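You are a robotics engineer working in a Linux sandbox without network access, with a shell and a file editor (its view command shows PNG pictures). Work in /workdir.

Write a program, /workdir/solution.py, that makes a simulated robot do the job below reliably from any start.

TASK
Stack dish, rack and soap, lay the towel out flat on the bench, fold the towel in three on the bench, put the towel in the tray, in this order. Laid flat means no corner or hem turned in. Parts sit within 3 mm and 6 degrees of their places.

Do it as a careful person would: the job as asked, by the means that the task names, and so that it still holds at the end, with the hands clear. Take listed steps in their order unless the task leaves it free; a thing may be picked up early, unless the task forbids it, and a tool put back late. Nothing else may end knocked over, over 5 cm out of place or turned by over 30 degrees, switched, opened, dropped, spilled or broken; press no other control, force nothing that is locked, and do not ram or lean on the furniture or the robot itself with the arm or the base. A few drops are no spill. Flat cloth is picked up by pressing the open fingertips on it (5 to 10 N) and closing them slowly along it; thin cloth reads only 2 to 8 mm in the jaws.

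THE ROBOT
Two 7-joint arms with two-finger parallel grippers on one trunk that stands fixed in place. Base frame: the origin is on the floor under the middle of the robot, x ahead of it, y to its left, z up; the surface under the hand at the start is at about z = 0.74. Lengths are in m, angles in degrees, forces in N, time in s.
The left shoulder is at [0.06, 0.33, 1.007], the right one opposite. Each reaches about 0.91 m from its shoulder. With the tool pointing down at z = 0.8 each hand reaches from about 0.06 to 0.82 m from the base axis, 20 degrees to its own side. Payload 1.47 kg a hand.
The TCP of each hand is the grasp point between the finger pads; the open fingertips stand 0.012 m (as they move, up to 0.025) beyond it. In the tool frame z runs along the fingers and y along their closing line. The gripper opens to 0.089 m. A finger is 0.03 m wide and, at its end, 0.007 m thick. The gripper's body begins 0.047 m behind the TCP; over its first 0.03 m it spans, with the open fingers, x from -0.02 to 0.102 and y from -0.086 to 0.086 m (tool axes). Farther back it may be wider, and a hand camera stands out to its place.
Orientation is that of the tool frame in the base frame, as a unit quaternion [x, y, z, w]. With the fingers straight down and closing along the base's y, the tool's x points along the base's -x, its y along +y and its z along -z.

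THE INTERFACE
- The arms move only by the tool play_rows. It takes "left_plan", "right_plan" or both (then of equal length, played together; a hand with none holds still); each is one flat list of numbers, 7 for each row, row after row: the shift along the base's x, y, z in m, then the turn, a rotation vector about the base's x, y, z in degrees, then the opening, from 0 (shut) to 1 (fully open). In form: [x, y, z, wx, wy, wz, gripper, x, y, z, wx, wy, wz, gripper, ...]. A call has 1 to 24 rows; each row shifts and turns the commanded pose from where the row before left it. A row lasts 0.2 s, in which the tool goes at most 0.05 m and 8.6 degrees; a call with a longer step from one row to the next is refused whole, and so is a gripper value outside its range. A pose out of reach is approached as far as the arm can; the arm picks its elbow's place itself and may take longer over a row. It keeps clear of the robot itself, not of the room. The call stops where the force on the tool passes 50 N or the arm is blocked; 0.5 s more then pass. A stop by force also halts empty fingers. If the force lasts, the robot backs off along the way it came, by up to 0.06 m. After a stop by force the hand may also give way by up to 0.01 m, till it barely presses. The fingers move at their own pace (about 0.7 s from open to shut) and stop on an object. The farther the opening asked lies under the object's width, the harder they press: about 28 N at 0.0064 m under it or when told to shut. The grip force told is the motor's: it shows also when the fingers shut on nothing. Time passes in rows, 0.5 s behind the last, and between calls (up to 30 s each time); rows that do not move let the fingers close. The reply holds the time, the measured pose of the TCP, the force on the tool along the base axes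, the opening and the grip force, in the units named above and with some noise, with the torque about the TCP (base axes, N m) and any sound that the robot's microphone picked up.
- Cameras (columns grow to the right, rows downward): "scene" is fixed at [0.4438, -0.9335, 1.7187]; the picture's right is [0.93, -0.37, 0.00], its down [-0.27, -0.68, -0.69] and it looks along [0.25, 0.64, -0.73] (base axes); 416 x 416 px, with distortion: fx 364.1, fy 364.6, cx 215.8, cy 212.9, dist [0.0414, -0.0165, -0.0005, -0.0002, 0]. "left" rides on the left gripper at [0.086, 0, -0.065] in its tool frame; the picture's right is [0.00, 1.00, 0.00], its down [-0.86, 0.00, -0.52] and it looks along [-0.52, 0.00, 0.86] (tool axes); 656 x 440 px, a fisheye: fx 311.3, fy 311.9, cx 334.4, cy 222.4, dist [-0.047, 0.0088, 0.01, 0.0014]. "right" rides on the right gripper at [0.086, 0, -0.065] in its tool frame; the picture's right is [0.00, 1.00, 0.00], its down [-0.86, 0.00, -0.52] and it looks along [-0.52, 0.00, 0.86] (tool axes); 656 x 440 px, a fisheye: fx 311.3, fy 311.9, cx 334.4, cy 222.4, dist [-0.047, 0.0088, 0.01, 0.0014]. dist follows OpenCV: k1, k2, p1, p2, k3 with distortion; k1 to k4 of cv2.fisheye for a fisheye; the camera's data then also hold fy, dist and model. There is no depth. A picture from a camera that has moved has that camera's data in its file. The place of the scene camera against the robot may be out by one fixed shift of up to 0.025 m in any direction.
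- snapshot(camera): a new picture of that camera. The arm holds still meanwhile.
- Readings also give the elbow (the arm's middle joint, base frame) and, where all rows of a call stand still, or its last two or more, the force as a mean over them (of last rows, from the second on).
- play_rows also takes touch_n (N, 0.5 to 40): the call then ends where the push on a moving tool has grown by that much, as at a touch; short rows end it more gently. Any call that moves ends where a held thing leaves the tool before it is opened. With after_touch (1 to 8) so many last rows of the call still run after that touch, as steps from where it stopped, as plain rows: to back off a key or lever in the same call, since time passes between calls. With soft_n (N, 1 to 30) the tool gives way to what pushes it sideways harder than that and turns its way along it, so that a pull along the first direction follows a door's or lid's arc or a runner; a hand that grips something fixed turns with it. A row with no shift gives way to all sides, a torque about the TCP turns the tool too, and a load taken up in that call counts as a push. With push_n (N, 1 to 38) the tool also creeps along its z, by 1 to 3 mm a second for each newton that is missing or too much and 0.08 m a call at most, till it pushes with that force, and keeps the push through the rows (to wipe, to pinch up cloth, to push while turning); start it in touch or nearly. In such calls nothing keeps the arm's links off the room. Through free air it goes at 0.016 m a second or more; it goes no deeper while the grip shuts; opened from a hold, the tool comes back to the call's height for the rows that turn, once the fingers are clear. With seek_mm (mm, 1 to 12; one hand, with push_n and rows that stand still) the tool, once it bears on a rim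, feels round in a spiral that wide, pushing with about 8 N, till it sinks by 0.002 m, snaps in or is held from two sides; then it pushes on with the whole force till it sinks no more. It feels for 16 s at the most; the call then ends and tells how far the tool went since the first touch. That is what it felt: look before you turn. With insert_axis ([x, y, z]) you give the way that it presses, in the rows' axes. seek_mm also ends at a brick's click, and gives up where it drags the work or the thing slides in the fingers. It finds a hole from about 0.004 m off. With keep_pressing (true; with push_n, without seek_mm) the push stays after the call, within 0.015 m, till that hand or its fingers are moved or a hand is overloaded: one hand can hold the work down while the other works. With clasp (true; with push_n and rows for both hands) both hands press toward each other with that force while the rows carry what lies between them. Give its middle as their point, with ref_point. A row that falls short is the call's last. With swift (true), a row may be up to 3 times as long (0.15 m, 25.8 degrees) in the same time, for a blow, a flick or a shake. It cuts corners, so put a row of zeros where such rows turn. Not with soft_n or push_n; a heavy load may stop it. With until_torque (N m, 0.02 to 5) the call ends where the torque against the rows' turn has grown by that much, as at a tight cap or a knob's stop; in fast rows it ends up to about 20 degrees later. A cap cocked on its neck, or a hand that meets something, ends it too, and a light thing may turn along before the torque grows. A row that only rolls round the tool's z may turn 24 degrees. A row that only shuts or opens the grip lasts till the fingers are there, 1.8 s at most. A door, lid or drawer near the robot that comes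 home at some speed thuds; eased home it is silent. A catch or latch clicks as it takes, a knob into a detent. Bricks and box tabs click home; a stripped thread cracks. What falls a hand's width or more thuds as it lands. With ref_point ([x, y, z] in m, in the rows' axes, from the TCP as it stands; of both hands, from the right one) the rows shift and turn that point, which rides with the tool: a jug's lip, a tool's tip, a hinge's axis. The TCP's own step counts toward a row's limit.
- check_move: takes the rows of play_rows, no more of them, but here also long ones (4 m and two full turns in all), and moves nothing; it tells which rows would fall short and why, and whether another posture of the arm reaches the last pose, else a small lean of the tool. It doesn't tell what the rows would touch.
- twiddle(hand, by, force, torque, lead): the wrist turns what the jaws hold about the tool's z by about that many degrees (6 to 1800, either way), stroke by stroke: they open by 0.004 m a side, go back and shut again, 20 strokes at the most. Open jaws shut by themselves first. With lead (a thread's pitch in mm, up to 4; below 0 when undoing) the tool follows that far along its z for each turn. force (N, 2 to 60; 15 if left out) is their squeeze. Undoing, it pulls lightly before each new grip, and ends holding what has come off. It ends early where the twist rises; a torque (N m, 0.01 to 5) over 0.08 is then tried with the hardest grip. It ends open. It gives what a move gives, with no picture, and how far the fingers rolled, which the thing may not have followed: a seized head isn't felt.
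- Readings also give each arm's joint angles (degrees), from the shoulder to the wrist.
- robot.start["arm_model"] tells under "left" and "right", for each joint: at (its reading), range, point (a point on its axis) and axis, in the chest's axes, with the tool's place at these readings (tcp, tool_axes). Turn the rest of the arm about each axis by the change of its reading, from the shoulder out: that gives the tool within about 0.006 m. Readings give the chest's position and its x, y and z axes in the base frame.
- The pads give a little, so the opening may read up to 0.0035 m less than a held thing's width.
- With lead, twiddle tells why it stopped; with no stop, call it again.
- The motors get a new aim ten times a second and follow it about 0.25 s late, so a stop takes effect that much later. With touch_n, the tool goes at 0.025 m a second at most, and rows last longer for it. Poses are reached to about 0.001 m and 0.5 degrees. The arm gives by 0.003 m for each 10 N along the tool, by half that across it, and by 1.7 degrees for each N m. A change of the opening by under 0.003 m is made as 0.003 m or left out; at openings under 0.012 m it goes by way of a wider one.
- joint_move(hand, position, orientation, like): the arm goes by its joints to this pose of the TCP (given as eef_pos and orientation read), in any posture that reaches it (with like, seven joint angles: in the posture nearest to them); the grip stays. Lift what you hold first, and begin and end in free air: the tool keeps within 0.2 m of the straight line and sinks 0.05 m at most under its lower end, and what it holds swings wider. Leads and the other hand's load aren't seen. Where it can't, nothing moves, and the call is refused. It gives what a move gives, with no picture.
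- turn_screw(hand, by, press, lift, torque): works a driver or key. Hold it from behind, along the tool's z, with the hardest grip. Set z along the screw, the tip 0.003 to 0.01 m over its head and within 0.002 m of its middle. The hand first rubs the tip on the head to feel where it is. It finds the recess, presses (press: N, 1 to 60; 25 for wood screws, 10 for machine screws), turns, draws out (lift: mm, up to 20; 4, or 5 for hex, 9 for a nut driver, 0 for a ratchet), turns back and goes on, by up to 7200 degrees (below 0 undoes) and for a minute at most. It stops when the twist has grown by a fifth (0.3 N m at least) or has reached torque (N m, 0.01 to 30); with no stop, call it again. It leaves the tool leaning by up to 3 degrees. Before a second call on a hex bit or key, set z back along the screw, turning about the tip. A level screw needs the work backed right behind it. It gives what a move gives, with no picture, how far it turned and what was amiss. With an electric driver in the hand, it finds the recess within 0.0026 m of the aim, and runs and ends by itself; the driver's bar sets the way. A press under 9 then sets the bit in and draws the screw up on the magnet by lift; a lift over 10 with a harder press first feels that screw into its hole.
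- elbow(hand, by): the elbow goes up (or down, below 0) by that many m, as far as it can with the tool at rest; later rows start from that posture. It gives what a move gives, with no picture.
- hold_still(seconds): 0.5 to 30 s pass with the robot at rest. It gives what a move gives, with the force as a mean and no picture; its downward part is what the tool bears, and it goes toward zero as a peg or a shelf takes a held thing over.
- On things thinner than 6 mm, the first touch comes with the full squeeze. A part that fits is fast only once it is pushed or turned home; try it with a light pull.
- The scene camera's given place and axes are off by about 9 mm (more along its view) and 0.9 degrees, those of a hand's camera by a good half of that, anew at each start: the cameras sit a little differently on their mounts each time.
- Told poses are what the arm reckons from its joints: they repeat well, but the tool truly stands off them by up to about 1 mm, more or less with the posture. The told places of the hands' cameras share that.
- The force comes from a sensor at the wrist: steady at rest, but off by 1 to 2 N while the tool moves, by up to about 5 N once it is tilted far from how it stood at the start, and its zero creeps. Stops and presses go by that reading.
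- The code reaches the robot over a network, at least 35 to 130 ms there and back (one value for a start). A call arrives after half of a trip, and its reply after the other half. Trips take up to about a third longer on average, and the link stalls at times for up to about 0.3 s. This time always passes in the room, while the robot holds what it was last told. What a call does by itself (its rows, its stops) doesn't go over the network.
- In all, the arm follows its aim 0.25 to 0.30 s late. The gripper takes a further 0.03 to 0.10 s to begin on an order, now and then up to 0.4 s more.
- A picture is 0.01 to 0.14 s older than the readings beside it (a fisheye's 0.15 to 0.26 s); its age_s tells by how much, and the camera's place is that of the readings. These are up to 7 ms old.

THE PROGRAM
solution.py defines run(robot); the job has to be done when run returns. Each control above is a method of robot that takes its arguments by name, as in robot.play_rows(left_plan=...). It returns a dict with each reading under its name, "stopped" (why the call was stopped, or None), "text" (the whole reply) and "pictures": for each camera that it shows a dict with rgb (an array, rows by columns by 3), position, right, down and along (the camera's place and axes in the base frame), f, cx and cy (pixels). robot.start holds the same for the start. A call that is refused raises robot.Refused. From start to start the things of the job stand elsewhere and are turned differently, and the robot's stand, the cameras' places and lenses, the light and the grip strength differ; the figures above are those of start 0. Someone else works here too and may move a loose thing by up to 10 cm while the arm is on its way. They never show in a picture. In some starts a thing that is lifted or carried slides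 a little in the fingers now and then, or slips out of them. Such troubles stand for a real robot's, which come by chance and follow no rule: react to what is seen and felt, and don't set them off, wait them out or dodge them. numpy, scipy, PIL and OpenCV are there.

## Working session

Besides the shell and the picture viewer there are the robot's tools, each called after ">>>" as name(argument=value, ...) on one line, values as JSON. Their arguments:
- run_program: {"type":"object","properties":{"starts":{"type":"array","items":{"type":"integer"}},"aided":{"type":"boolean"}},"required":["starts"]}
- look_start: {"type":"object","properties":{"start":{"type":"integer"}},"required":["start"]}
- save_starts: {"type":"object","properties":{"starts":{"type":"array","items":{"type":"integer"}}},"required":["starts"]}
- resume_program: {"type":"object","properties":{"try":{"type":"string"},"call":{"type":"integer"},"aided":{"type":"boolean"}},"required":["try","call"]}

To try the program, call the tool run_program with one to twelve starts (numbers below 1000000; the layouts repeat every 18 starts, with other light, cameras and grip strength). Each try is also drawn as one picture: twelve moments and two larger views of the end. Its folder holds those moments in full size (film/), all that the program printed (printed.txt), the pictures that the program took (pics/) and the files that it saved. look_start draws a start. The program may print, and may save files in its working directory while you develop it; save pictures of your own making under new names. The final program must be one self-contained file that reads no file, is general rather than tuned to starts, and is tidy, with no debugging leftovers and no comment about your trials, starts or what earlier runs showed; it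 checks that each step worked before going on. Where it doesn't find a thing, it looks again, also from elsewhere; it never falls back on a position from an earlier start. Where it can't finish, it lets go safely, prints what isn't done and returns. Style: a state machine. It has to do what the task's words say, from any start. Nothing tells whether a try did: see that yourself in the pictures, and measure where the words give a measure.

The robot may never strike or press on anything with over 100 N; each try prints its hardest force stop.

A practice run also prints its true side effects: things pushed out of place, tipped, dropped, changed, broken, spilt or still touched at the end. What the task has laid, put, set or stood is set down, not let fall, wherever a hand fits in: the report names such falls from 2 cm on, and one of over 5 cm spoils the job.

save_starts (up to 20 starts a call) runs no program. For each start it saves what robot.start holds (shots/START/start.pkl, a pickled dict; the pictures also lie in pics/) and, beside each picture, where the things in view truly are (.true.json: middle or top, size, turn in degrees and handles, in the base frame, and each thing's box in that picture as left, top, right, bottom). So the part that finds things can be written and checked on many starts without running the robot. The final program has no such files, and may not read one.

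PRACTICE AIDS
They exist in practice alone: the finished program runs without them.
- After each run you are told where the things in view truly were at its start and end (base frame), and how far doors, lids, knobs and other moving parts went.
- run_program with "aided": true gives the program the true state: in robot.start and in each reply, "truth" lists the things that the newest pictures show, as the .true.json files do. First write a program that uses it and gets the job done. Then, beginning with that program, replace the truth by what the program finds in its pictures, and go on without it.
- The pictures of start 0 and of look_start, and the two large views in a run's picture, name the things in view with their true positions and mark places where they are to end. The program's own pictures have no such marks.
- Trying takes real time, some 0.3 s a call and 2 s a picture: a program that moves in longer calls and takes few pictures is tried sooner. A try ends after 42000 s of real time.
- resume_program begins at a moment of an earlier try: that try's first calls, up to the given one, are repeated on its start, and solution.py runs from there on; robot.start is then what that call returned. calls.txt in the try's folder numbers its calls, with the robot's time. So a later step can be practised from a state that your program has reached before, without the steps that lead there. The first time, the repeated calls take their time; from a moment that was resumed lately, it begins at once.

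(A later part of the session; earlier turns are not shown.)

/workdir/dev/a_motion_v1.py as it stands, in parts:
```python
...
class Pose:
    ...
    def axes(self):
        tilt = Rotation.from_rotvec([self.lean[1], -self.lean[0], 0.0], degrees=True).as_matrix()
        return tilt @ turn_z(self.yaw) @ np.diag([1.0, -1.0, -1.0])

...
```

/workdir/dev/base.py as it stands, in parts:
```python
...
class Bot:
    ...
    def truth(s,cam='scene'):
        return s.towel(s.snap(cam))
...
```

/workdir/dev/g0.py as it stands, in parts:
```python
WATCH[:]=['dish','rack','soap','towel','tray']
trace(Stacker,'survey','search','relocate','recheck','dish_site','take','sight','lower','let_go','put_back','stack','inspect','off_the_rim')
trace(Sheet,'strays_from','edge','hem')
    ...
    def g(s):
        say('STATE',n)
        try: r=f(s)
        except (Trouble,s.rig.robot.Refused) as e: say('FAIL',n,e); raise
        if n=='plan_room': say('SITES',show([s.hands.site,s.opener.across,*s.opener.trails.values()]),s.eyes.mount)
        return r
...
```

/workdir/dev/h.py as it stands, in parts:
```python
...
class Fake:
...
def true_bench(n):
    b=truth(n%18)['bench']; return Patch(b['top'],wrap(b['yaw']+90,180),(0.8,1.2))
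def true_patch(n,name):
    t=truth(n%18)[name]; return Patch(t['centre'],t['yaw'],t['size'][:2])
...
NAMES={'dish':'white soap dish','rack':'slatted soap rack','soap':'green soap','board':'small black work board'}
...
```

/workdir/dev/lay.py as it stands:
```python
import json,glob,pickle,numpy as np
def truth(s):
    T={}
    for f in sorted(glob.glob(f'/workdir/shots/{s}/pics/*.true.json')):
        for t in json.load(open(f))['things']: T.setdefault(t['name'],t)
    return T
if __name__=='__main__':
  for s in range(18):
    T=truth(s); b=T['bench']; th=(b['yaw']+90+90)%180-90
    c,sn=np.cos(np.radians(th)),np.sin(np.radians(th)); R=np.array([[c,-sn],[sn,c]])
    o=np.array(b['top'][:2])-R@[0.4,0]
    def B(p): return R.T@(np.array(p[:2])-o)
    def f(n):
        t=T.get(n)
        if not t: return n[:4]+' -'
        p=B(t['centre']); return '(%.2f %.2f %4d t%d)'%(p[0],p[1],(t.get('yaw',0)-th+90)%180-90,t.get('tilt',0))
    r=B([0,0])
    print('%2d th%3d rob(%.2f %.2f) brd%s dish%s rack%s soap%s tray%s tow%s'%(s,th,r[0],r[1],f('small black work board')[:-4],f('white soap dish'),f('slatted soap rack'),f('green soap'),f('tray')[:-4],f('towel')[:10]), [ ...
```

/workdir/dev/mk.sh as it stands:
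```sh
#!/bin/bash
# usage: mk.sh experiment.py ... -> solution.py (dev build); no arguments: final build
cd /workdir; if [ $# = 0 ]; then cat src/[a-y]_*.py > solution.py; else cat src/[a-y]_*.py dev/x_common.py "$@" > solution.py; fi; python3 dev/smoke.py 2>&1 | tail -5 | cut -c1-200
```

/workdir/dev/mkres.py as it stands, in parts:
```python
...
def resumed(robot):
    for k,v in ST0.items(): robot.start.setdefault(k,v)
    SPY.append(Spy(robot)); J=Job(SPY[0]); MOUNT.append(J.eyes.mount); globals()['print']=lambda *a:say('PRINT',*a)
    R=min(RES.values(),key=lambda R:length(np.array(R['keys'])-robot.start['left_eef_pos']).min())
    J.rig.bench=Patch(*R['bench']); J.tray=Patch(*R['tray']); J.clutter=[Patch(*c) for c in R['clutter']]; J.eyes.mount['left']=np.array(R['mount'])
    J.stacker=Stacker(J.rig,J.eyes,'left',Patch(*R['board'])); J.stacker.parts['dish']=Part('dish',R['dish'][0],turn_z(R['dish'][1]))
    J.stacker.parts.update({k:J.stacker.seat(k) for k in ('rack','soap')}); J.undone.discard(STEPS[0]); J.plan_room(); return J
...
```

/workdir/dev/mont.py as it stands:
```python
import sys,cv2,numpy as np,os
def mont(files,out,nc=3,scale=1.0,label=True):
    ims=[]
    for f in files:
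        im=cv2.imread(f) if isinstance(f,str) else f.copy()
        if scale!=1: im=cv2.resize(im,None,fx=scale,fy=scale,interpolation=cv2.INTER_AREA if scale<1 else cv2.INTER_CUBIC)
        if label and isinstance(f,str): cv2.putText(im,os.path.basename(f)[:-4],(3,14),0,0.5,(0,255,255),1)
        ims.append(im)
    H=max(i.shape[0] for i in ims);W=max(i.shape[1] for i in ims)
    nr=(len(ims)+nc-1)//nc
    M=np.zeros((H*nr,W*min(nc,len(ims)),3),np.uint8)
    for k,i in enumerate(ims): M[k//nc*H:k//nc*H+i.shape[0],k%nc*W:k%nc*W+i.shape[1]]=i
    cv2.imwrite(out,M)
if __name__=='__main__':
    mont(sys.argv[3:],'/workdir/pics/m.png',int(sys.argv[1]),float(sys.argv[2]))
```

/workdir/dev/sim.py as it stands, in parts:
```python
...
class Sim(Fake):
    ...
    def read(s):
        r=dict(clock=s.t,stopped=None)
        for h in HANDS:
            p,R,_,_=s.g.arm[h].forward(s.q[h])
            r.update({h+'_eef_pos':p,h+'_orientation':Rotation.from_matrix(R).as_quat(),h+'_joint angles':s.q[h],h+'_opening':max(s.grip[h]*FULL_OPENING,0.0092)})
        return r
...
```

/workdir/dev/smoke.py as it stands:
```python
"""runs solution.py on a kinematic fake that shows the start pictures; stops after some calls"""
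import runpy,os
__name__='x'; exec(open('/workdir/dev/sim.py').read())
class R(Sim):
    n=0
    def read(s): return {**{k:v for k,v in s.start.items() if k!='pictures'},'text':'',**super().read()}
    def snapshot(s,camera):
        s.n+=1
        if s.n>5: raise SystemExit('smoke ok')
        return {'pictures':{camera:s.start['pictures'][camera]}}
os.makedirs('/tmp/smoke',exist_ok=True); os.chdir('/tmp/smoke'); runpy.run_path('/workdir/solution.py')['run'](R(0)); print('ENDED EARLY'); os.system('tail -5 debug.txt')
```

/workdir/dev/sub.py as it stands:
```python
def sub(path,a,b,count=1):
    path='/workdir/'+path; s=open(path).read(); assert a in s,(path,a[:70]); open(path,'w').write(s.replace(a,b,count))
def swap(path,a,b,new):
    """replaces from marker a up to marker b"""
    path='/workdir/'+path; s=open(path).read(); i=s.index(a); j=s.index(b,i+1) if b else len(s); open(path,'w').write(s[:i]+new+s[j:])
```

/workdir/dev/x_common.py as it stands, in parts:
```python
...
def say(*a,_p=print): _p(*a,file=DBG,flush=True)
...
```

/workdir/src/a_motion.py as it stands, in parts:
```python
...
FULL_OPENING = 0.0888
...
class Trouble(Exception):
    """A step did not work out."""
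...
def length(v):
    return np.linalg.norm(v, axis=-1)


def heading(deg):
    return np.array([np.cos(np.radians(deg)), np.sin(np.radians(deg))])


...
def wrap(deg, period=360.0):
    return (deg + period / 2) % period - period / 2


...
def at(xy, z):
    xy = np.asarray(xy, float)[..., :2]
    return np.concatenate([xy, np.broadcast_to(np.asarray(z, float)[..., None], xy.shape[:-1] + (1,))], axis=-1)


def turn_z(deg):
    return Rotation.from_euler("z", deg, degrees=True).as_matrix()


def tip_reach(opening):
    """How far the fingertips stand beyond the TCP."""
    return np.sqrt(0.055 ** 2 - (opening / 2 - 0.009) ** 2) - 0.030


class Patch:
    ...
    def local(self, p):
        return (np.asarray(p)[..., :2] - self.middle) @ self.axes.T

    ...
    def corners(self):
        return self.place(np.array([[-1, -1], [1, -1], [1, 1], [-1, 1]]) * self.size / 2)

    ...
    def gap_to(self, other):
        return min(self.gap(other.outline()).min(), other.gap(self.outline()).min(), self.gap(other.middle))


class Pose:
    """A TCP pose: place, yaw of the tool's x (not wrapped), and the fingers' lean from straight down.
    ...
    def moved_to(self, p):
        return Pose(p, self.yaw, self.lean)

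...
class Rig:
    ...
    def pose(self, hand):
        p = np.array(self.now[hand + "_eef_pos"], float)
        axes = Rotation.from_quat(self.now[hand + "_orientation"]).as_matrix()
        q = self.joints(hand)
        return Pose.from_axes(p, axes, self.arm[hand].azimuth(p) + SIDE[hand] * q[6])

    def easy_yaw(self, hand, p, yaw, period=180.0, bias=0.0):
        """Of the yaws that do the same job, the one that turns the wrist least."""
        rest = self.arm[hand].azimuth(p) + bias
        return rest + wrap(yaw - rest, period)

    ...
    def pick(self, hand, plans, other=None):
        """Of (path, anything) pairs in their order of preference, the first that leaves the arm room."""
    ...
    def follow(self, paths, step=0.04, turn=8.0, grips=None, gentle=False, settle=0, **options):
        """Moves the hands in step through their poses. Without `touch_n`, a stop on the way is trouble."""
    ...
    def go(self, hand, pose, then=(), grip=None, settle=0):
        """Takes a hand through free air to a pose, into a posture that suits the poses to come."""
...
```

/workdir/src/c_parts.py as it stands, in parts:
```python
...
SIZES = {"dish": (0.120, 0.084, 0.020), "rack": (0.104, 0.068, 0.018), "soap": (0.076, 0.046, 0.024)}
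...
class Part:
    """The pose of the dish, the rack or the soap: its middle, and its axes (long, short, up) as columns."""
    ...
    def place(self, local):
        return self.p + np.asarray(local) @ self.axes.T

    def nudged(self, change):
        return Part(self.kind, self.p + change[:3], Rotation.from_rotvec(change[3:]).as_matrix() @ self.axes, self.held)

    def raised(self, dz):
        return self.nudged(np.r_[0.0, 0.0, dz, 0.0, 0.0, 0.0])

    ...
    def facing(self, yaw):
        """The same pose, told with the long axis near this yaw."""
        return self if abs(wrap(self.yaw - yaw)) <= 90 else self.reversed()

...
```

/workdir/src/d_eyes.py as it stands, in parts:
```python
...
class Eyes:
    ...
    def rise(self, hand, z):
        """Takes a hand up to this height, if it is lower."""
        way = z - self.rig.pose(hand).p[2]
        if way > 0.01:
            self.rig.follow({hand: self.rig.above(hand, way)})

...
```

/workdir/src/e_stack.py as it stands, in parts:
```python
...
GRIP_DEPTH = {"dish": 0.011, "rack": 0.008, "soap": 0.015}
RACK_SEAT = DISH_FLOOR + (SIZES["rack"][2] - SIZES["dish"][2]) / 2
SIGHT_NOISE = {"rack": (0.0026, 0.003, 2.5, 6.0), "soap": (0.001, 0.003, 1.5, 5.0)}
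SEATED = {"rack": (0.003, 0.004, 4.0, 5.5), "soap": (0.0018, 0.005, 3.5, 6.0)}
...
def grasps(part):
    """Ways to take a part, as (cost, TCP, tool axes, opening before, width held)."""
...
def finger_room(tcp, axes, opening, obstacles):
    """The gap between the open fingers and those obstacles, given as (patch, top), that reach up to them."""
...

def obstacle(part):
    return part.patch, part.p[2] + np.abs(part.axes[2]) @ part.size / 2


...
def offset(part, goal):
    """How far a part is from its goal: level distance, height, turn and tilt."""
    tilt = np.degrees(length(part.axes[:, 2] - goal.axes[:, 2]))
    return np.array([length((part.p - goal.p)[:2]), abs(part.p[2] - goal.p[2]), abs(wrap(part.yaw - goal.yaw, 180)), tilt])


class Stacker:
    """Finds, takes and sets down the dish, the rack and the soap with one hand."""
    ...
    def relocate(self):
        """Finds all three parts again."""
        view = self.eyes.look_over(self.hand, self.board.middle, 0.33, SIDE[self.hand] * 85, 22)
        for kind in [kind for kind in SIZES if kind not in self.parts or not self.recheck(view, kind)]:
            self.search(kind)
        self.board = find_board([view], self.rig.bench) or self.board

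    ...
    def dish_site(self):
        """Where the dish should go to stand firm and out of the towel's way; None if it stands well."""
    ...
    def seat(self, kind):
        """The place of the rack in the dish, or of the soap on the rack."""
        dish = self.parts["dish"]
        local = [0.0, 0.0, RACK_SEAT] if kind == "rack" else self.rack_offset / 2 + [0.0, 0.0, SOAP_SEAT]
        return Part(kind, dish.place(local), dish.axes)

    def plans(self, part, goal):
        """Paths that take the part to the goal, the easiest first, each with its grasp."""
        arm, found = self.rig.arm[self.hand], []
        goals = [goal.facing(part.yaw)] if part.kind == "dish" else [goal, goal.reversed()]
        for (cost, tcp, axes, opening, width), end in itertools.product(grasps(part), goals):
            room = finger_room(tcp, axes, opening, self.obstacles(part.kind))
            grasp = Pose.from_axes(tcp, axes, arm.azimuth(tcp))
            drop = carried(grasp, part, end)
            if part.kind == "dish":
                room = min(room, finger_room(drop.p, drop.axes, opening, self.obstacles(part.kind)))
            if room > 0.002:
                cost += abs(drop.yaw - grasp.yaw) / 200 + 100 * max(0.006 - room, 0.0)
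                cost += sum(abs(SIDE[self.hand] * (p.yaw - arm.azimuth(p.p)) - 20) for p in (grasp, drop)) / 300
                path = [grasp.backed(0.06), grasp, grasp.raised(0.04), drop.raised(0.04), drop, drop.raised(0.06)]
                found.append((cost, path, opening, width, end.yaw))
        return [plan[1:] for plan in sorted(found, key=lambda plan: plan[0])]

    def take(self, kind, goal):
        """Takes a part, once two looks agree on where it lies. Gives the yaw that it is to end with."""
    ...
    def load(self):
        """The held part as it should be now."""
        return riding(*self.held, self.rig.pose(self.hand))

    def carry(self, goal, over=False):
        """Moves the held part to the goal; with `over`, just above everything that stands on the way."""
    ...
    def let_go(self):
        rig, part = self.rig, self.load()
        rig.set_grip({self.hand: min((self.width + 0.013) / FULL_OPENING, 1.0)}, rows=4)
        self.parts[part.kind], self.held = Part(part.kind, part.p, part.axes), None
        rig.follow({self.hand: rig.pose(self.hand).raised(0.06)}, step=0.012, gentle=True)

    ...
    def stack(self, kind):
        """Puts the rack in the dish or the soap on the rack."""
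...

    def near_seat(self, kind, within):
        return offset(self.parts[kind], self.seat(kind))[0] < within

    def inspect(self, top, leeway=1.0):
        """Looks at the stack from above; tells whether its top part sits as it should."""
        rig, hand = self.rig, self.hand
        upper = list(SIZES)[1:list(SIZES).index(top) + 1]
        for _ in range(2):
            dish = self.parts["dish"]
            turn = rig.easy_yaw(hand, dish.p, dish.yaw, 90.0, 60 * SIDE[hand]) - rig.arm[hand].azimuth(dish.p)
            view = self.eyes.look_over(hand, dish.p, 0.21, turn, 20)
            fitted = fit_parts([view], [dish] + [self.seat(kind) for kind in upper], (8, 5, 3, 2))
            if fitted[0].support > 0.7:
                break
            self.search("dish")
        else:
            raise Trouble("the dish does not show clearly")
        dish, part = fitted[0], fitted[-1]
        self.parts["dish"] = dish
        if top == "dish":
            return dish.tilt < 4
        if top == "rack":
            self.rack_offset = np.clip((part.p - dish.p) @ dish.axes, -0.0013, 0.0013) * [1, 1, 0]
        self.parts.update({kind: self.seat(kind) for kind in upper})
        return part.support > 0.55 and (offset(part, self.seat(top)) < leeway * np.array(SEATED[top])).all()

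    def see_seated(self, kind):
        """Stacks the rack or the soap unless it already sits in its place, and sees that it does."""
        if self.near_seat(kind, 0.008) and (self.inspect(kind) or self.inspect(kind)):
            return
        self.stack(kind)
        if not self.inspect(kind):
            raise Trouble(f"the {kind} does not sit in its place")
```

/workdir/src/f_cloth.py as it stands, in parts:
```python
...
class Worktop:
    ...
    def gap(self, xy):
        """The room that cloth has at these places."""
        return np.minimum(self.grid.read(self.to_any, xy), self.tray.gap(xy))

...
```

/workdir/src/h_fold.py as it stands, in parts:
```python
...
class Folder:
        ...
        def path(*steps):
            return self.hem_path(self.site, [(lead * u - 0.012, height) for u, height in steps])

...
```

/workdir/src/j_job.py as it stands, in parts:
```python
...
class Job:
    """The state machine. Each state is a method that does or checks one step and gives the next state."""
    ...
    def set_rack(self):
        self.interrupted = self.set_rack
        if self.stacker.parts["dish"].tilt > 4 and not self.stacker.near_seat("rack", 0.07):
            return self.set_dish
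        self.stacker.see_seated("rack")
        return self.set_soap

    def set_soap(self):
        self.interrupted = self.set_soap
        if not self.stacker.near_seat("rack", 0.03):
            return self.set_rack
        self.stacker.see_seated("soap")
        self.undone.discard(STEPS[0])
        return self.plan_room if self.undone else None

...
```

```bash
cd /workdir && cp -r src dev/src_029 && python3 - <<'EOF'
import sys; sys.path.insert(0,'dev')
from sub import sub
sub('src/e_stack.py','''def obstacle(part):
''','''def best_room(part, obstacles):
    return max(finger_room(tcp, axes, opening, obstacles) for _, tcp, axes, opening, _ in grasps(part))


def obstacle(part):
''')
sub('src/e_stack.py','''    def near_seat(self, kind, within):
''','''    def free_place(self, part):
        """A place near by to which a part can slide, and at which the fingers fit beside it."""
        obstacles = self.obstacles(part.kind)
        in_way = [patch for patch, top in obstacles if top > part.p[2] - 0.004]
        ground = self.rig.bench if self.board in in_way else self.board
        places = []
        for distance, turn in itertools.product((0.012, 0.024, 0.04, 0.06), range(0, 360, 30)):
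            way = [part.nudged(np.r_[s * heading(part.yaw + turn), np.zeros(4)]) for s in np.linspace(0.0, distance, 4)]
            gaps = [min([0.004] + [p.patch.gap_to(patch) for patch in in_way]) for p in way]
            if min(gaps) >= gaps[0] and ground.gap(way[-1].p) <= max(ground.gap(part.p), -0.035):
                places.append((distance - 10 * min(best_room(way[-1], obstacles), 0.009), way[-1]))
        if not places:
            raise Trouble(f"the {part.kind} is hemmed in")
        return min(places, key=lambda pair: pair[0])[1]

    def slide(self, kind):
        """Slides a part under two fingertips: a rack that hangs on the rim into the dish, else to a free place."""
        rig, hand, part = self.rig, self.hand, self.parts[kind]
        goal = self.seat(kind) if kind == "rack" and self.near_seat(kind, 0.045) else self.free_place(part)
        top, turn = part.place([0.0, 0.0, part.size[2] / 2]), wrap(goal.yaw - part.yaw, 180)
        start = Pose(top, rig.easy_yaw(hand, top, part.yaw + 90, bias=-turn / 2)).raised(tip_reach(SLIDE_OPENING))
        end = Pose(start.p + at(goal.p - part.p, 0.0), start.yaw + turn)
        self.eyes.rise(hand, start.p[2] + 0.05)
        rig.go(hand, start.raised(0.05), [start, end], grip=SLIDE_OPENING / FULL_OPENING, settle=2)
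        if not rig.follow({hand: start.raised(-0.005)}, step=0.005, touch_n=2.5):
            raise Trouble(f"the {kind} is not under the fingers")
        rig.follow({hand: end.moved_to(at(end.p, rig.pose(hand).p[2]))}, step=0.002, turn=1.5, settle=3, push_n=3)
        rig.follow({hand: rig.pose(hand).raised(0.06)}, step=0.012, gentle=True)
        self.parts[kind] = goal

    def hemmed_in(self, kind):
        return best_room(self.parts[kind], self.obstacles(kind)) <= FINGER_GAP

    def near_seat(self, kind, within):
''')
sub('src/e_stack.py','''            if room > 0.002:
''','''            if room > FINGER_GAP:
''')
sub('src/e_stack.py','''RACK_SEAT = DISH''','''FINGER_GAP, SLIDE_OPENING = 0.002, 0.036
RACK_SEAT = DISH''')
sub('src/e_stack.py','''        self.parts.update({kind: self.seat(kind) for kind in upper})
        return part.support > 0.55 and (offset(part, self.seat(top)) < leeway * np.array(SEATED[top])).all()

    def see_seated(self, kind):
        """Stacks the rack or the soap unless it already sits in its place, and sees that it does."""
        if self.near_seat(kind, 0.008) and (self.inspect(kind) or self.inspect(kind)):
            return
        self.stack(kind)
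        if not self.inspect(kind):
            raise Trouble(f"the {kind} does not sit in its place")
''','''        seated = part.support > 0.55 and (offset(part, self.seat(top)) < leeway * np.array(SEATED[top])).all()
        self.parts.update({kind: self.seat(kind) for kind in upper if seated or kind != top})
        return seated

    def see_seated(self, kind):
        """Sees that the rack or the soap comes to sit in its place; False if it had to be slid first."""
        if self.near_seat(kind, 0.008) and (self.inspect(kind) or self.inspect(kind)):
            return True
        if self.hemmed_in(kind):
            self.slide(kind)
            return False
        self.stack(kind)
        if not self.inspect(kind):
            raise Trouble(f"the {kind} does not sit in its place")
        return True
''')
sub('src/j_job.py','''        self.stacker.see_seated("rack")
        return self.set_soap
''','''        return self.set_soap if self.stacker.see_seated("rack") else self.find_parts
''')
sub('src/j_job.py','''        self.stacker.see_seated("soap")
''','''        if not self.stacker.see_seated("soap"):
            return self.find_parts
''')
EOF
cat > dev/m2.py <<'EOF'
"""Monte Carlo: can a displaced part be taken?"""
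exec(open('/workdir/dev/h.py').read())
import collections
PLACES=pickle.load(open('/workdir/dev/places.pkl','rb'))
def one(n):
    rng=np.random.default_rng(n); J=Job(Fake(n)); g=J.rig; g.bench=true_bench(n); board=PLACES[n][1]; S=Stacker(g,J.eyes,'left',board); T=truth(n)
    base={k:Part(k,T[NAMES[k]]['centre'],turn_z(true_patch(n,NAMES[k]).angle+(90 if T[NAMES[k]]['size'][0]<T[NAMES[k]]['size'][1] else 0))) for k in SIZES}
    S.parts=dict(base); site=S.dish_site() or base['dish']; C=collections.Counter(); notes=[]
    for kind in SIZES:
        c=0
        while c<(int(sys.argv[1])//(4 if kind=='dish' else 1)):
            S.parts=dict(base)
            if kind!='dish': S.parts['dish']=site
            if kind=='soap': S.parts['rack']=S.seat('rack')
            p=base[kind].nudged(np.r_[rng.uniform(0.03,0.1)*heading(rng.uniform(0,360)),0,0,0,0])
            if board.gap_to(p.patch)>0.006: p=p.raised(-0.013)
            elif board.gap(p.p)>-0.02: continue
            if g.bench.gap(p.patch.corners()).max()>0 or min(p.patch.gap_to(o.patch) for o in S.parts.values() if o.kind!=kind)<0.006: continue
            c+=1; S.parts[kind]=p; r='ok'
            try:
                if kind=='dish':
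                    goal=S.dish_site()
                    if goal: g.pick('left',S.plans(p,goal)); S.parts['dish']=goal
                    for k in ('rack','soap'): r='then '+k; g.pick('left',S.plans(S.parts[k],S.seat(k))); S.parts[k]=S.seat(k)
                    r='ok'
                else:
                    if S.hemmed_in(kind): p=S.parts[kind]=S.free_place(p); r='slid'
                    g.pick('left',S.plans(p,S.seat(kind)))
            except Trouble as e:
                notes.append('%s %s %s reach%.2f wall%.2f z%.3f'%(kind,r,str(e)[-12:],length((p.p-g.arm['left'].shoulder)[:2]),0.6-g.bench.local(p.p)[1],p.p[2])); r='FAIL'
            C[kind[0]+r]+=1
    return n,dict(C),notes[:4]
if __name__=='__main__':
    import multiprocessing as mp
    with mp.Pool(2) as p:
        for l in p.imap(one,range(18)): print(*l,flush=True)
EOF
time OMP_NUM_THREADS=1 python3 dev/m2.py 24
```

```text
0 {'dok': 6, 'rok': 22, 'rslid': 2, 'sok': 24} []
1 {'dok': 6, 'rok': 22, 'rslid': 2, 'sok': 24} []
2 {'dFAIL': 1, 'dok': 5, 'rok': 24, 'sok': 24} ['dish ok finds no way reach0.55 wall0.12 z0.749']
3 {'dok': 6, 'rok': 23, 'rslid': 1, 'sok': 24} []
4 {'dok': 6, 'rok': 24, 'sok': 24} []
5 {'dok': 6, 'rok': 23, 'rslid': 1, 'sok': 24} []
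6 {'dok': 6, 'rok': 24, 'sok': 24} []
7 {'dok': 6, 'rok': 24, 'sok': 24} []
8 {'dok': 6, 'rok': 19, 'rslid': 5, 'sok': 22, 'sFAIL': 2} ['soap ok finds no way reach0.22 wall0.30 z0.752', 'soap ok finds no way reach0.23 wall0.30 z0.752']
9 {'dok': 6, 'rok': 24, 'sok': 24} []
10 {'dok': 6, 'rok': 21, 'rslid': 3, 'sok': 24} []
11 {'dok': 6, 'rok': 21, 'rslid': 3, 'sok': 21, 'sFAIL': 3} ['soap ok finds no way reach0.36 wall0.06 z0.752', 'soap ok finds no way reach0.32 wall0.06 z0.752', 'soap ok finds no way reach0.31 wall0.07 z0.752']
12 {'dok': 6, 'rok': 24, 'sok': 24} []
13 {'dok': 6, 'rok': 23, 'rslid': 1, 'sok': 24} []
14 {'dok': 6, 'rok': 20, 'rslid': 4, 'sok': 24} []
15 {'dok': 6, 'rok': 22, 'rslid': 2, 'sok': 24} []
16 {'dok': 6, 'rok': 24, 'sok': 24} []
17 {'dok': 6, 'rok': 24, 'sok': 24} []
real	1m36.219s
user	3m2.002s
sys	0m0.076s
```

```bash
cd /workdir && python3 dev/mkres.py 029 >/dev/null; sed -n 44,56p runs/029_start21/calls.txt | cut -c1-120; cat dev/x_common.py | head -70; sed -i "s/'inspect','off_the_rim')/'inspect','off_the_rim','slide','free_place')/" dev/g0.py
cat > dev/r2.py <<'EOF'
def stack_only(J,state,until):
    J.recovery,J.interrupted=J.find_parts,J.set_rack; bad=0; t0=J.rig.now['clock']
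    while state!=until and bad<4 and J.rig.now['clock']<t0+130:
        try: state=state()
        except Trouble as e: state=J.recovery; bad+=1
def board_now(): say('BOARD',[(t['centre'],t['yaw']) for t in SPY[0].truth or [] if 'board' in t['name']])
@guarded
def run(robot):
    J=resumed(robot); S=J.stacker
    S.parts.update(rack=Part('rack',[0.272,0.652,0.762],turn_z(-66)),soap=Part('soap',[0.214,0.61,0.765],turn_z(109)))
    S.relocate(); board_now()
    stack_only(J,J.set_rack,J.set_soap); board_now()
EOF
dev/mk.sh dev/g0.py dev/r0.py dev/r2.py
```

```text
44 67.7 s play_rows
45 67.8 s snapshot
46 71.2 s play_rows
47 71.3 s snapshot
48 74.4 s joint_move
49 75.6 s play_rows
50 75.7 s snapshot
51 84.9 s play_rows
52 87.9 s play_rows
53 88.0 s snapshot
54 89.5 s play_rows
55 89.6 s snapshot
56 91.2 s play_rows

import time, pickle, traceback
T0=time.time(); LOG=[]; DBG=open('debug.txt','w'); TAG=['']
np.set_printoptions(precision=4,suppress=True,linewidth=200)
def say(*a,_p=print): _p(*a,file=DBG,flush=True)
def brief(t):
    if t['name']=='towel': return 'towel open %.2f top %.3f c %s'%(t['lies_open'],t['top_z'],t['own_corners'])
    return '%s %s y%s t%s'%(t['name'].split()[-1],t['centre'],t['yaw'],t['tilt'])
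class Spy:
    def __init__(s,robot): s.r=robot; s.n=0; s.last=robot.start; s.truth=robot.start.get('truth')
    def __getattr__(s,k):
        f=getattr(s.r,k)
        if k in('start','Refused') or not callable(f): return f
        def call(**kw):
            s.n+=1
            try: l=f(**kw)
            except s.r.Refused as e: say('#',s.n,k,'REFUSED',e); raise
            if k=='snapshot':
                h=kw['camera']; s.truth=l.get('truth')
                if h!='scene':
                    LOG.append(dict(hand=h,tag=TAG[0],call=s.n,mount=MOUNT[0][h].copy() if MOUNT else None,now={a:b for a,b in s.last.items() if a not in('pictures','truth','arm_model')},picture={a:b for a,b in l['pictures'][h].items() if a!='rgb'},truth=l.get('truth')))
                    pickle.dump(LOG,open('log.pkl','wb'))
                say('#',s.n,'LOOK',h,'[%d]'%(len(LOG)-1),*[brief(t) for t in l.get('truth',[]) if t['name'].split()[-1] in WATCH])
                return l
            s.last=l
            hands=[kw['hand']] if 'hand' in kw else [h for h in HANDS if h+'_plan' in kw] or HANDS
            for h in hands:
                say('#',s.n,'%s%s t%.1f'%(k[:5],len(kw.get(h+'_plan',[]))//7 or '',l['clock']),h[0],l[h+'_eef_pos'],'F',l[h+'_contact_force'],*(['T',l[h+'_wrist_torque']] if 'touch_n' in kw else []),'op',l[h+'_opening'],l[h+'_finger_force'],'q',' '.join('%d'%v for v in l[h+'_joint angles']),*['%s=%s'%(a,b) for a,b in kw.items() if a.endswith('_n')],l['stopped'] or '',*[x for x in l['text'].split('\n') if 'reach' in x or 'sound' in x or 'heard' in x])
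            return l
        return call
MOUNT=[]; WATCH=['dish','rack','soap']
def show(v):
    if isinstance(v,Part): return '%s%s y%.1f t%.1f s%.2f'%(v.kind,v.p,v.yaw,v.tilt,v.support)
    if isinstance(v,Patch): return 'patch%s a%.1f %s'%(v.middle,v.angle,v.size)
    if isinstance(v,Pose): return 'pose%s y%.0f l%s'%(v.p,v.yaw,v.lean.round())
    if isinstance(v,(tuple,list)): return '('+', '.join(show(x) for x in v[:6])+')'
    if isinstance(v,dict): return '{'+', '.join('%s:%s'%(k,show(x)) for k,x in v.items())+'}'
    if isinstance(v,View): return 'view'
    if isinstance(v,float): return '%.4f'%v
    if type(v).__name__=='Tip': return 'tip%s o%.0f s%.0f'%(v.p.round(3),bearing(v.out),v.spread)
    if type(v).__name__=='Sheet': return 'sheet %s area %.3f'%(show(v.box),v.area/0.12)
    if callable(v): return ''
    return str(v)[:150]
def trace(cls,*names):
    for n in names:
        def wrapf(f,n):
            def g(*a,**k):
                say('>',n,*[show(x) for x in a[1:]]); TAG[0]=n
                try: r=f(*a,**k)
                except Trouble as e: say('<',n,'TROUBLE',e); raise
                if r is not None: say('<',n,show(r))
                return r
            return g
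        setattr(cls,n,wrapf(getattr(cls,n),n))
def guarded(f):
    def run(robot):
        try: f(robot)
        except Exception as e: say(traceback.format_exc()); print('CRASH',repr(e)[:150])
    return run
smoke ok
```

```bash
cd /workdir && sed -n 34,46p runs/029_start21/calls.txt | cut -c1-120
```

```text
34 57.6 s play_rows
35 57.7 s snapshot
36 59.2 s play_rows
37 59.3 s snapshot
38 60.9 s play_rows
39 61.0 s snapshot
40 62.5 s play_rows
41 62.6 s snapshot
42 65.2 s play_rows
43 65.2 s snapshot
44 67.7 s play_rows
45 67.8 s snapshot
46 71.2 s play_rows
```

>>> resume_program(try="029_start21", call=34, aided=true)

```text
start 21: the program ran to its end; ended at 100 s after 22 calls; force stops 0; side effects: none; picture: runs/030_start21/film.png
truly, at the start (base frame, m): white soap dish middle [0.394, 0.759, 0.763], turned -102.0 degrees; slatted soap rack middle [0.3, 0.663, 0.762], turned -66.0 degrees; green soap middle [0.214, 0.61, 0.765], turned 109.0 degrees; towel middle [0.562, 0.38, 0.765], its own corners [[0.591, 0.294, 0.743], [0.626, 0.394, 0.743], [0.591, 0.499, 0.743], [0.537, 0.304, 0.786]], 20% lying open; bench top [0.689, 0.444, 0.74], turned -59.0 degrees; tray inside top [0.718, 0.084, 0.745], turned -71.0 degrees; tray middle [0.718, 0.084, 0.754], turned -71.0 degrees; small black work board middle [0.311, 0.667, 0.746], turned -68.0 degrees
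truly, at the end (base frame, m): white soap dish middle [0.398, 0.72, 0.763], turned -68.0 degrees; slatted soap rack middle [0.398, 0.721, 0.768], turned -68.0 degrees; green soap middle [0.214, 0.61, 0.765], turned 109.0 degrees; towel middle [0.562, 0.38, 0.765], its own corners [[0.591, 0.294, 0.743], [0.626, 0.394, 0.743], [0.591, 0.499, 0.743], [0.537, 0.304, 0.786]], 20% lying open; bench top [0.689, 0.444, 0.74], turned -59.0 degrees; tray inside top [0.718, 0.084, 0.745], turned -71.0 degrees; small black work board middle [0.311, 0.667, 0.746], turned -68.0 degrees
```

```bash
cd /workdir && sed 's/ towel open.*//' runs/030_start21/debug.txt | cut -c1-200 | head -40
```

```text
STATE plan_room
SITES (patch[0.5998 0.4371] a-35.0 [0. 0.], patch[0.4284 0.3341] a0.0 [0. 0.], patch[0.4954 0.106 ] a90.0 [0. 0.], patch[0.4438 0.3084] a-50.0 [0. 0.]) {'left': array([-0.0018,  0.001 ,  0.0113, -0.00
> relocate
# 1 play_3 t60.9 l [0.352, 0.6307, 0.9777] F [-0.3, -0.3, -0.4] op 0.0888 0.1 q -22 -6 -11 123 -23 70 113 
# 2 LOOK left [0] dish [0.398, 0.72, 0.763] y-68.0 t0 rack [0.272, 0.652, 0.762] y-66.0 t0 soap [0.214, 0.61, 0.765] y109.0 t0
> recheck view dish
< recheck dish[0.3985 0.7208 0.7623] y-67.8 t0.2 s1.00
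> recheck view rack
< recheck rack[0.2723 0.6525 0.7608] y-65.5 t0.1 s0.93
> recheck view soap
< recheck soap[0.2139 0.6101 0.764 ] y108.8 t0.2 s1.00
BOARD [([0.311, 0.667, 0.746], -68.0)]
STATE set_rack
> slide rack
> free_place rack[0.2723 0.6525 0.7608] y-65.5 t0.1 s0.93
< free_place rack[0.2842 0.6513 0.7608] y-65.5 t0.1 s0.00
# 3 play_19 t66.1 l [0.2723, 0.6528, 0.8433] F [-0.2, -0.1, -0.1] op 0.036 0.1 q -21 -5 -35 144 -4 40 -28 
# 4 play_11 t69.0 l [0.272, 0.6526, 0.7956] F [-0.2, -0.1, -0.3] T [0.02, -0.02, 0.01] op 0.036 0.0 q -21 3 -35 146 4 31 -35 touch_n=2.5 stopped in row 11 (left hand): the force on the tool changed by
# 5 play_10 t71.6 l [0.2841, 0.6514, 0.7955] F [-1.4, -0.5, 2.7] op 0.036 0.1 q -20 4 -34 144 5 31 -34 push_n=3 
# 6 play_8 t73.8 l [0.2844, 0.6513, 0.8551] F [-0.1, 0.2, -0.4] op 0.036 0.1 q -20 -5 -34 142 -4 42 -27 
STATE find_parts
> put_back
> relocate
# 7 play_1 t74.6 l [0.2845, 0.651, 0.8695] F [-0.5, -0.1, -0.4] op 0.036 0.1 q -20 -8 -34 141 -6 44 -26 
# 8 play_19 t79.1 l [0.356, 0.6327, 0.978] F [-0.8, 0.0, -0.5] op 0.0888 0.0 q -24 -6 -10 122 -24 70 113 
# 9 LOOK left [1] dish [0.398, 0.72, 0.763] y-68.0 t0 rack [0.284, 0.652, 0.762] y-66.0 t0 soap [0.214, 0.61, 0.765] y109.0 t0
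> recheck view dish
< recheck dish[0.398  0.7207 0.7622] y-67.7 t0.3 s1.00
> recheck view rack
< recheck rack[0.2835 0.652  0.7607] y-65.7 t0.4 s0.91
> recheck view soap
< recheck soap[0.2136 0.6101 0.7641] y108.9 t2.1 s1.00
STATE set_rack
> stack rack
> take rack rack[0.398  0.7207 0.7667] y-67.7 t0.3 s0.00
# 10 play_8 t81.8 l [0.2817, 0.6522, 0.8435] F [-0.2, 0.0, -0.4] op 0.0888 0.2 q -29 -3 -26 143 -2 39 60 
# 11 LOOK left [2] dish [0.398, 0.72, 0.763] y-68.0 t0 rack [0.284, 0.652, 0.762] y-66.0 t0 soap [0.214, 0.61, 0.765] y109.0 t0
> recheck view rack
< recheck rack[0.2841 0.6513 0.7614] y-65.8 t0.6 s0.90
# 12 play_4 t83.3 l [0.2847, 0.6503, 0.8118] F [-0.2, 0.1, -0.2] op 0.0736 0.1 q -28 1 -26 145 1 33 58 
```

```bash
cd /workdir && cat > dev/r3.py <<'EOF'
@guarded
def run(robot):
    J=resumed(robot); S=J.stacker
    S.parts.update(rack=Part('rack',[0.284,0.652,0.762],turn_z(-66)),soap=Part('soap',[0.214,0.61,0.765],turn_z(109)))
    S.relocate(); source=S.parts['rack']
    goal=S.seat('rack').facing(S.take('rack',S.seat('rack')))
    S.carry(goal.nudged(np.r_[goal.axes@[V[0],V[1],0.024],0,0,np.radians(V[2])]),over=True); S.let_go()
    stack_only(J,J.find_parts,J.set_soap); board_now()
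EOF
echo 'V=(0,0.010,3)' > dev/v.py; dev/mk.sh dev/g0.py dev/r0.py dev/r2.py dev/r3.py dev/v.py; sed -n 40,44p runs/030_start21/calls.txt; cat > dev/d.sh <<'EOF'
#!/bin/bash
sed 's/ towel open.*//; s/ soap \[.*//; s/ q -\?[0-9].*touch_n/ touch_n/; s/ q -\?[0-9].*//' /workdir/runs/$1_*/debug.txt | awk '/let_go/{f=1} f' | grep -v '^> recheck\|recheck soap\|^> put_back\|^> relocate' | cut -c1-130 | head -${2:-40}
EOF
chmod +x dev/d.sh
```

```text
smoke ok
40 73.8 s play_rows
41 74.6 s play_rows
42 79.1 s play_rows
43 79.1 s snapshot
44 81.8 s play_rows
```

>>> resume_program(try="030_start21", call=42, aided=true)

```text
start 21: the program ran to its end; ended at 121 s after 21 calls; force stops 0; side effects: none; picture: runs/031_start21/film.png
truly, at the start (base frame, m): white soap dish middle [0.394, 0.759, 0.763], turned -102.0 degrees; slatted soap rack middle [0.3, 0.663, 0.762], turned -66.0 degrees; green soap middle [0.214, 0.61, 0.765], turned 109.0 degrees; towel middle [0.562, 0.38, 0.765], its own corners [[0.591, 0.294, 0.743], [0.626, 0.394, 0.743], [0.591, 0.499, 0.743], [0.537, 0.304, 0.786]], 20% lying open; bench top [0.689, 0.444, 0.74], turned -59.0 degrees; tray inside top [0.718, 0.084, 0.745], turned -71.0 degrees; tray middle [0.718, 0.084, 0.754], turned -71.0 degrees; small black work board middle [0.311, 0.667, 0.746], turned -68.0 degrees
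truly, at the end (base frame, m): white soap dish middle [0.399, 0.72, 0.763], turned -68.0 degrees; slatted soap rack middle [0.398, 0.72, 0.768], turned -68.0 degrees; green soap middle [0.214, 0.61, 0.765], turned 109.0 degrees; towel middle [0.562, 0.38, 0.765], its own corners [[0.591, 0.294, 0.743], [0.626, 0.394, 0.743], [0.591, 0.499, 0.743], [0.537, 0.304, 0.786]], 20% lying open; bench top [0.689, 0.444, 0.74], turned -59.0 degrees; tray inside top [0.718, 0.084, 0.745], turned -71.0 degrees; small black work board middle [0.311, 0.667, 0.746], turned -68.0 degrees
```

```bash
cd /workdir && dev/d.sh 031; echo 'V=(0.015,0.003,-2)' > dev/v.py; dev/mk.sh dev/g0.py dev/r0.py dev/r2.py dev/r3.py dev/v.py
```

```text
> let_go
# 10 play_4 t96.0 l [0.4075, 0.7247, 0.8142] F [-0.5, 0.3, -0.3] op 0.0708 0.0
# 11 play_9 t98.4 l [0.4073, 0.7254, 0.8743] F [0.3, 0.2, -0.3] op 0.0708 0.2
STATE find_parts
# 12 play_8 t100.6 l [0.3558, 0.6316, 0.9768] F [-0.7, -0.1, -0.5] op 0.0888 0.0
# 13 LOOK left [3] dish [0.398, 0.72, 0.763] y-68.0 t0 rack [0.406, 0.724, 0.776] y-67.0 t14
< recheck dish[0.3985 0.721  0.7622] y-67.6 t0.9 s1.00
< recheck rack[0.4065 0.7242 0.7752] y-67.2 t13.5 s0.88
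STATE set_rack
> slide rack
# 14 play_20 t106.2 l [0.4047, 0.7229, 0.8578] F [0.0, 0.0, -0.2] op 0.036 0.1
# 15 play_11 t109.0 l [0.4044, 0.7245, 0.8124] F [-0.3, -0.1, 0.2] T [0.01, -0.06, 0.01] op 0.036 0.0 touch_n=2.5 stopped in row 1
# 16 play_8 t111.2 l [0.3966, 0.7203, 0.8073] F [-0.2, -0.2, -0.5] op 0.036 0.1
# 17 play_8 t113.4 l [0.3963, 0.72, 0.8672] F [0.1, 0.0, -0.7] op 0.036 0.0
STATE find_parts
# 18 play_20 t118.0 l [0.3515, 0.6317, 0.9774] F [-0.6, 0.0, -0.6] op 0.0888 0.1
# 19 LOOK left [4] dish [0.399, 0.72, 0.763] y-68.0 t0 rack [0.398, 0.72, 0.768] y-68.0 t0
< recheck dish[0.3987 0.7213 0.7624] y-67.7 t0.1 s1.00
< recheck rack[0.3977 0.7206 0.7676] y-67.8 t0.6 s0.88
STATE set_rack
> inspect rack
# 20 play_7 t120.4 l [0.4207, 0.6676, 0.8588] F [-0.1, -0.3, -0.3] op 0.0888 0.0
# 21 LOOK left [5] dish [0.399, 0.72, 0.763] y-68.0 t0 rack [0.398, 0.72, 0.768] y-68.0 t0
< inspect True
BOARD [([0.311, 0.667, 0.746], -68.0)]
smoke ok
```

>>> resume_program(try="030_start21", call=42, aided=true)

```text
start 21: the program ran to its end; ended at 120 s after 26 calls; force stops 0; side effects: none; picture: runs/032_start21/film.png
truly, at the start (base frame, m): white soap dish middle [0.394, 0.759, 0.763], turned -102.0 degrees; slatted soap rack middle [0.3, 0.663, 0.762], turned -66.0 degrees; green soap middle [0.214, 0.61, 0.765], turned 109.0 degrees; towel middle [0.562, 0.38, 0.765], its own corners [[0.591, 0.294, 0.743], [0.626, 0.394, 0.743], [0.591, 0.499, 0.743], [0.537, 0.304, 0.786]], 20% lying open; bench top [0.689, 0.444, 0.74], turned -59.0 degrees; tray inside top [0.718, 0.084, 0.745], turned -71.0 degrees; tray middle [0.718, 0.084, 0.754], turned -71.0 degrees; small black work board middle [0.311, 0.667, 0.746], turned -68.0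 degrees
truly, at the end (base frame, m): white soap dish middle [0.397, 0.721, 0.763], turned -67.0 degrees; slatted soap rack middle [0.397, 0.722, 0.768], turned -68.0 degrees; green soap middle [0.214, 0.61, 0.765], turned 109.0 degrees; towel middle [0.562, 0.38, 0.765], its own corners [[0.591, 0.294, 0.743], [0.626, 0.394, 0.743], [0.591, 0.499, 0.743], [0.537, 0.304, 0.786]], 20% lying open; bench top [0.689, 0.444, 0.74], turned -59.0 degrees; tray inside top [0.718, 0.084, 0.745], turned -71.0 degrees; small black work board middle [0.311, 0.667, 0.746], turned -68.0 degrees
```

```bash
cd /workdir && dev/d.sh 032 70 | grep -v '^# .* play\|STATE'; echo 'V=(0.01,0.03,8)' > dev/v.py; dev/mk.sh dev/g0.py dev/r0.py dev/r2.py dev/r3.py dev/v.py
```

```text
> let_go
# 13 LOOK left [3] dish [0.398, 0.72, 0.763] y-68.0 t0 rack [0.406, 0.709, 0.782] y-70.0 t0
< recheck dish[0.3983 0.7213 0.7622] y-67.8 t0.5 s0.96
< recheck rack[0.4054 0.7097 0.7815] y-69.5 t0.3 s0.86
> stack rack
> take rack rack[0.3983 0.7213 0.7667] y-67.8 t0.5 s0.00
# 15 LOOK left [4] dish [0.398, 0.72, 0.763] y-68.0 t0 rack [0.406, 0.709, 0.782] y-70.0 t0
< recheck rack[0.4061 0.7086 0.7807] y-69.4 t0.6 s0.79
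# 17 LOOK left [5] dish [0.398, 0.72, 0.763] y-68.0 t0 rack [0.406, 0.709, 0.782] y-70.0 t0
< recheck rack[0.4055 0.7092 0.7801] y-69.3 t0.4 s0.79
< take -67.7852
> sight
# 21 LOOK left [6] dish [0.398, 0.72, 0.763] y-68.0 t0 rack [0.398, 0.721, 0.789] y-68.0 t1
< sight True
> lower rack[0.3983 0.7213 0.7717] y-67.8 t0.5 s0.00
< lower 0.0000
> let_go
> inspect rack
# 26 LOOK left [7] dish [0.397, 0.721, 0.763] y-67.0 t0 rack [0.397, 0.722, 0.768] y-68.0 t0
< inspect True
BOARD [([0.311, 0.667, 0.746], -68.0)]
smoke ok
```

>>> resume_program(try="030_start21", call=42, aided=true)

```text
start 21: the program ran to its end; ended at 126 s after 31 calls; force stops 0; side effects: none; picture: runs/033_start21/film.png
truly, at the start (base frame, m): white soap dish middle [0.394, 0.759, 0.763], turned -102.0 degrees; slatted soap rack middle [0.3, 0.663, 0.762], turned -66.0 degrees; green soap middle [0.214, 0.61, 0.765], turned 109.0 degrees; towel middle [0.562, 0.38, 0.765], its own corners [[0.591, 0.294, 0.743], [0.626, 0.394, 0.743], [0.591, 0.499, 0.743], [0.537, 0.304, 0.786]], 20% lying open; bench top [0.689, 0.444, 0.74], turned -59.0 degrees; tray inside top [0.718, 0.084, 0.745], turned -71.0 degrees; tray middle [0.718, 0.084, 0.754], turned -71.0 degrees; small black work board middle [0.311, 0.667, 0.746], turned -68.0 degrees
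truly, at the end (base frame, m): white soap dish middle [0.399, 0.721, 0.763], turned -67.0 degrees; slatted soap rack middle [0.399, 0.722, 0.768], turned -67.0 degrees; green soap middle [0.214, 0.61, 0.765], turned 109.0 degrees; towel middle [0.562, 0.38, 0.765], its own corners [[0.591, 0.294, 0.743], [0.626, 0.394, 0.743], [0.591, 0.499, 0.743], [0.537, 0.304, 0.786]], 20% lying open; bench top [0.689, 0.444, 0.74], turned -59.0 degrees; tray inside top [0.718, 0.084, 0.745], turned -71.0 degrees; small black work board middle [0.311, 0.667, 0.746], turned -68.0 degrees
```

```bash
cd /workdir && dev/d.sh 033 70 | grep -v '^# .* play\|STATE'; echo 'V=(0.0,0.052,5)' > dev/v.py; dev/mk.sh dev/g0.py dev/r0.py dev/r2.py dev/r3.py dev/v.py
```

```text
> let_go
# 17 LOOK left [3] dish [0.398, 0.72, 0.763] y-68.0 t0 rack [0.43, 0.724, 0.782] y-60.0 t0
< recheck dish[0.3982 0.7207 0.7621] y-67.7 t0.6 s1.00
< recheck rack[0.4301 0.7248 0.7823] y-60.5 t3.0 s0.80
> stack rack
> take rack rack[0.3982 0.7207 0.7666] y-67.7 t0.6 s0.00
# 19 LOOK left [4] dish [0.398, 0.72, 0.763] y-68.0 t0 rack [0.43, 0.724, 0.782] y-60.0 t0
< recheck rack[0.4307 0.7239 0.781 ] y-59.8 t0.9 s0.67
# 21 LOOK left [5] dish [0.398, 0.72, 0.763] y-68.0 t0 rack [0.43, 0.724, 0.782] y-60.0 t0
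< recheck rack[0.4305 0.724  0.7807] y-59.7 t1.0 s0.61
< take -67.6781
> sight
# 26 LOOK left [6] dish [0.398, 0.72, 0.763] y-68.0 t0 rack [0.397, 0.721, 0.788] y-67.0 t1
< sight True
> lower rack[0.3982 0.7207 0.7716] y-67.7 t0.6 s0.00
< lower 0.0010
> let_go
> inspect rack
# 31 LOOK left [7] dish [0.399, 0.721, 0.763] y-67.0 t0 rack [0.399, 0.722, 0.768] y-67.0 t0
< inspect True
BOARD [([0.311, 0.667, 0.746], -68.0)]
smoke ok
```

>>> resume_program(try="030_start21", call=42, aided=true)

```text
start 21: the program ran to its end; ended at 170 s after 54 calls; force stops 0; side effects: none; picture: runs/034_start21/film.png
truly, at the start (base frame, m): white soap dish middle [0.394, 0.759, 0.763], turned -102.0 degrees; slatted soap rack middle [0.3, 0.663, 0.762], turned -66.0 degrees; green soap middle [0.214, 0.61, 0.765], turned 109.0 degrees; towel middle [0.562, 0.38, 0.765], its own corners [[0.591, 0.294, 0.743], [0.626, 0.394, 0.743], [0.591, 0.499, 0.743], [0.537, 0.304, 0.786]], 20% lying open; bench top [0.689, 0.444, 0.74], turned -59.0 degrees; tray inside top [0.718, 0.084, 0.745], turned -71.0 degrees; tray middle [0.718, 0.084, 0.754], turned -71.0 degrees; small black work board middle [0.311, 0.667, 0.746], turned -68.0 degrees
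truly, at the end (base frame, m): white soap dish middle [0.398, 0.72, 0.763], turned -68.0 degrees; slatted soap rack middle [0.456, 0.752, 0.767], turned -68.0 degrees; green soap middle [0.214, 0.61, 0.765], turned 109.0 degrees; towel middle [0.562, 0.38, 0.765], its own corners [[0.591, 0.294, 0.743], [0.626, 0.394, 0.743], [0.591, 0.499, 0.743], [0.537, 0.304, 0.786]], 20% lying open; bench top [0.689, 0.444, 0.74], turned -59.0 degrees; tray inside top [0.718, 0.084, 0.745], turned -71.0 degrees
```

```bash
cd /workdir && dev/d.sh 034 70 | grep -v '^# .* play\|STATE'; echo 'V=(0.001,0.001,7)' > dev/v.py; dev/mk.sh dev/g0.py dev/r0.py dev/r2.py dev/r3.py dev/v.py
```

```text
> let_go
# 14 LOOK left [3] dish [0.398, 0.72, 0.763] y-68.0 t0 rack [0.456, 0.752, 0.767] y-68.0 t36
< recheck dish[0.3981 0.7208 0.7623] y-67.7 t0.5 s1.00
> search rack
# 16 LOOK left [4] dish [0.398, 0.72, 0.763] y-68.0 t0 rack [0.456, 0.752, 0.767] y-68.0 t36
# 18 LOOK left [5] dish [0.398, 0.72, 0.763] y-68.0 t0 rack [0.456, 0.752, 0.767] y-68.0 t36
# 19 joint t111.5 l [0.4083, 0.7004, 0.9773] F [0.1, -0.1, -0.4] op 0.0888 0.1
# 21 LOOK left [6] dish [0.398, 0.72, 0.763] y-68.0 t0 rack [0.456, 0.752, 0.767] y-68.0 t36
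# 22 joint t116.4 l [0.4744, 0.3718, 1.0474] F [-0.1, -0.2, -0.5] op 0.0888 0.0
# 24 LOOK left [7] dish [0.398, 0.72, 0.763] y-68.0 t0 rack [0.456, 0.752, 0.767] y-68.0 t36
< search TROUBLE the rack is not to be found
< relocate TROUBLE the rack is not to be found
FAIL find_parts the rack is not to be found
# 26 LOOK left [8] dish [0.398, 0.72, 0.763] y-68.0 t0 rack [0.456, 0.752, 0.767] y-68.0 t36
< recheck dish[0.3985 0.7204 0.7626] y-67.9 t0.4 s1.00
> search rack
# 28 LOOK left [9] dish [0.398, 0.72, 0.763] y-68.0 t0 rack [0.456, 0.752, 0.767] y-68.0 t36
# 30 LOOK left [10] dish [0.398, 0.72, 0.763] y-68.0 t0 rack [0.456, 0.752, 0.767] y-68.0 t36
# 32 LOOK left [11] dish [0.398, 0.72, 0.763] y-68.0 t0 rack [0.456, 0.752, 0.767] y-68.0 t36
# 34 LOOK left [12] dish [0.398, 0.72, 0.763] y-68.0 t0 rack [0.456, 0.752, 0.767] y-68.0 t36
< search TROUBLE the rack is not to be found
< relocate TROUBLE the rack is not to be found
FAIL find_parts the rack is not to be found
# 36 LOOK left [13] dish [0.398, 0.72, 0.763] y-68.0 t0 rack [0.456, 0.752, 0.767] y-68.0 t36
< recheck dish[0.3984 0.7206 0.7621] y-67.8 t0.4 s1.00
> search rack
# 38 LOOK left [14] dish [0.398, 0.72, 0.763] y-68.0 t0 rack [0.456, 0.752, 0.767] y-68.0 t36
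# 40 LOOK left [15] dish [0.398, 0.72, 0.763] y-68.0 t0 rack [0.456, 0.752, 0.767] y-68.0 t36
# 42 LOOK left [16] dish [0.398, 0.72, 0.763] y-68.0 t0 rack [0.456, 0.752, 0.767] y-68.0 t36
# 44 LOOK left [17] dish [0.398, 0.72, 0.763] y-68.0 t0 rack [0.456, 0.752, 0.767] y-68.0 t36
< search TROUBLE the rack is not to be found
< relocate TROUBLE the rack is not to be found
FAIL find_parts the rack is not to be found
# 46 LOOK left [18] dish [0.398, 0.72, 0.763] y-68.0 t0 rack [0.456, 0.752, 0.767] y-68.0 t36
< recheck dish[0.3984 0.7204 0.7626] y-67.7 t0.4 s1.00
> search rack
# 48 LOOK left [19] dish [0.398, 0.72, 0.763] y-68.0 t0 rack [0.456, 0.752, 0.767] y-68.0 t36
# 50 LOOK left [20] dish [0.398, 0.72, 0.763] y-68.0 t0 rack [0.456, 0.752, 0.767] y-68.0 t36
# 52 LOOK left [21] dish [0.398, 0.72, 0.763] y-68.0 t0 rack [0.456, 0.752, 0.767] y-68.0 t36
# 54 LOOK left [22] dish [0.398, 0.72, 0.763] y-68.0 t0 rack [0.456, 0.752, 0.767] y-68.0 t36
< search TROUBLE the rack is not to be found
< relocate TROUBLE the rack is not to be found
FAIL find_parts the rack is not to be found
BOARD []
smoke ok
```

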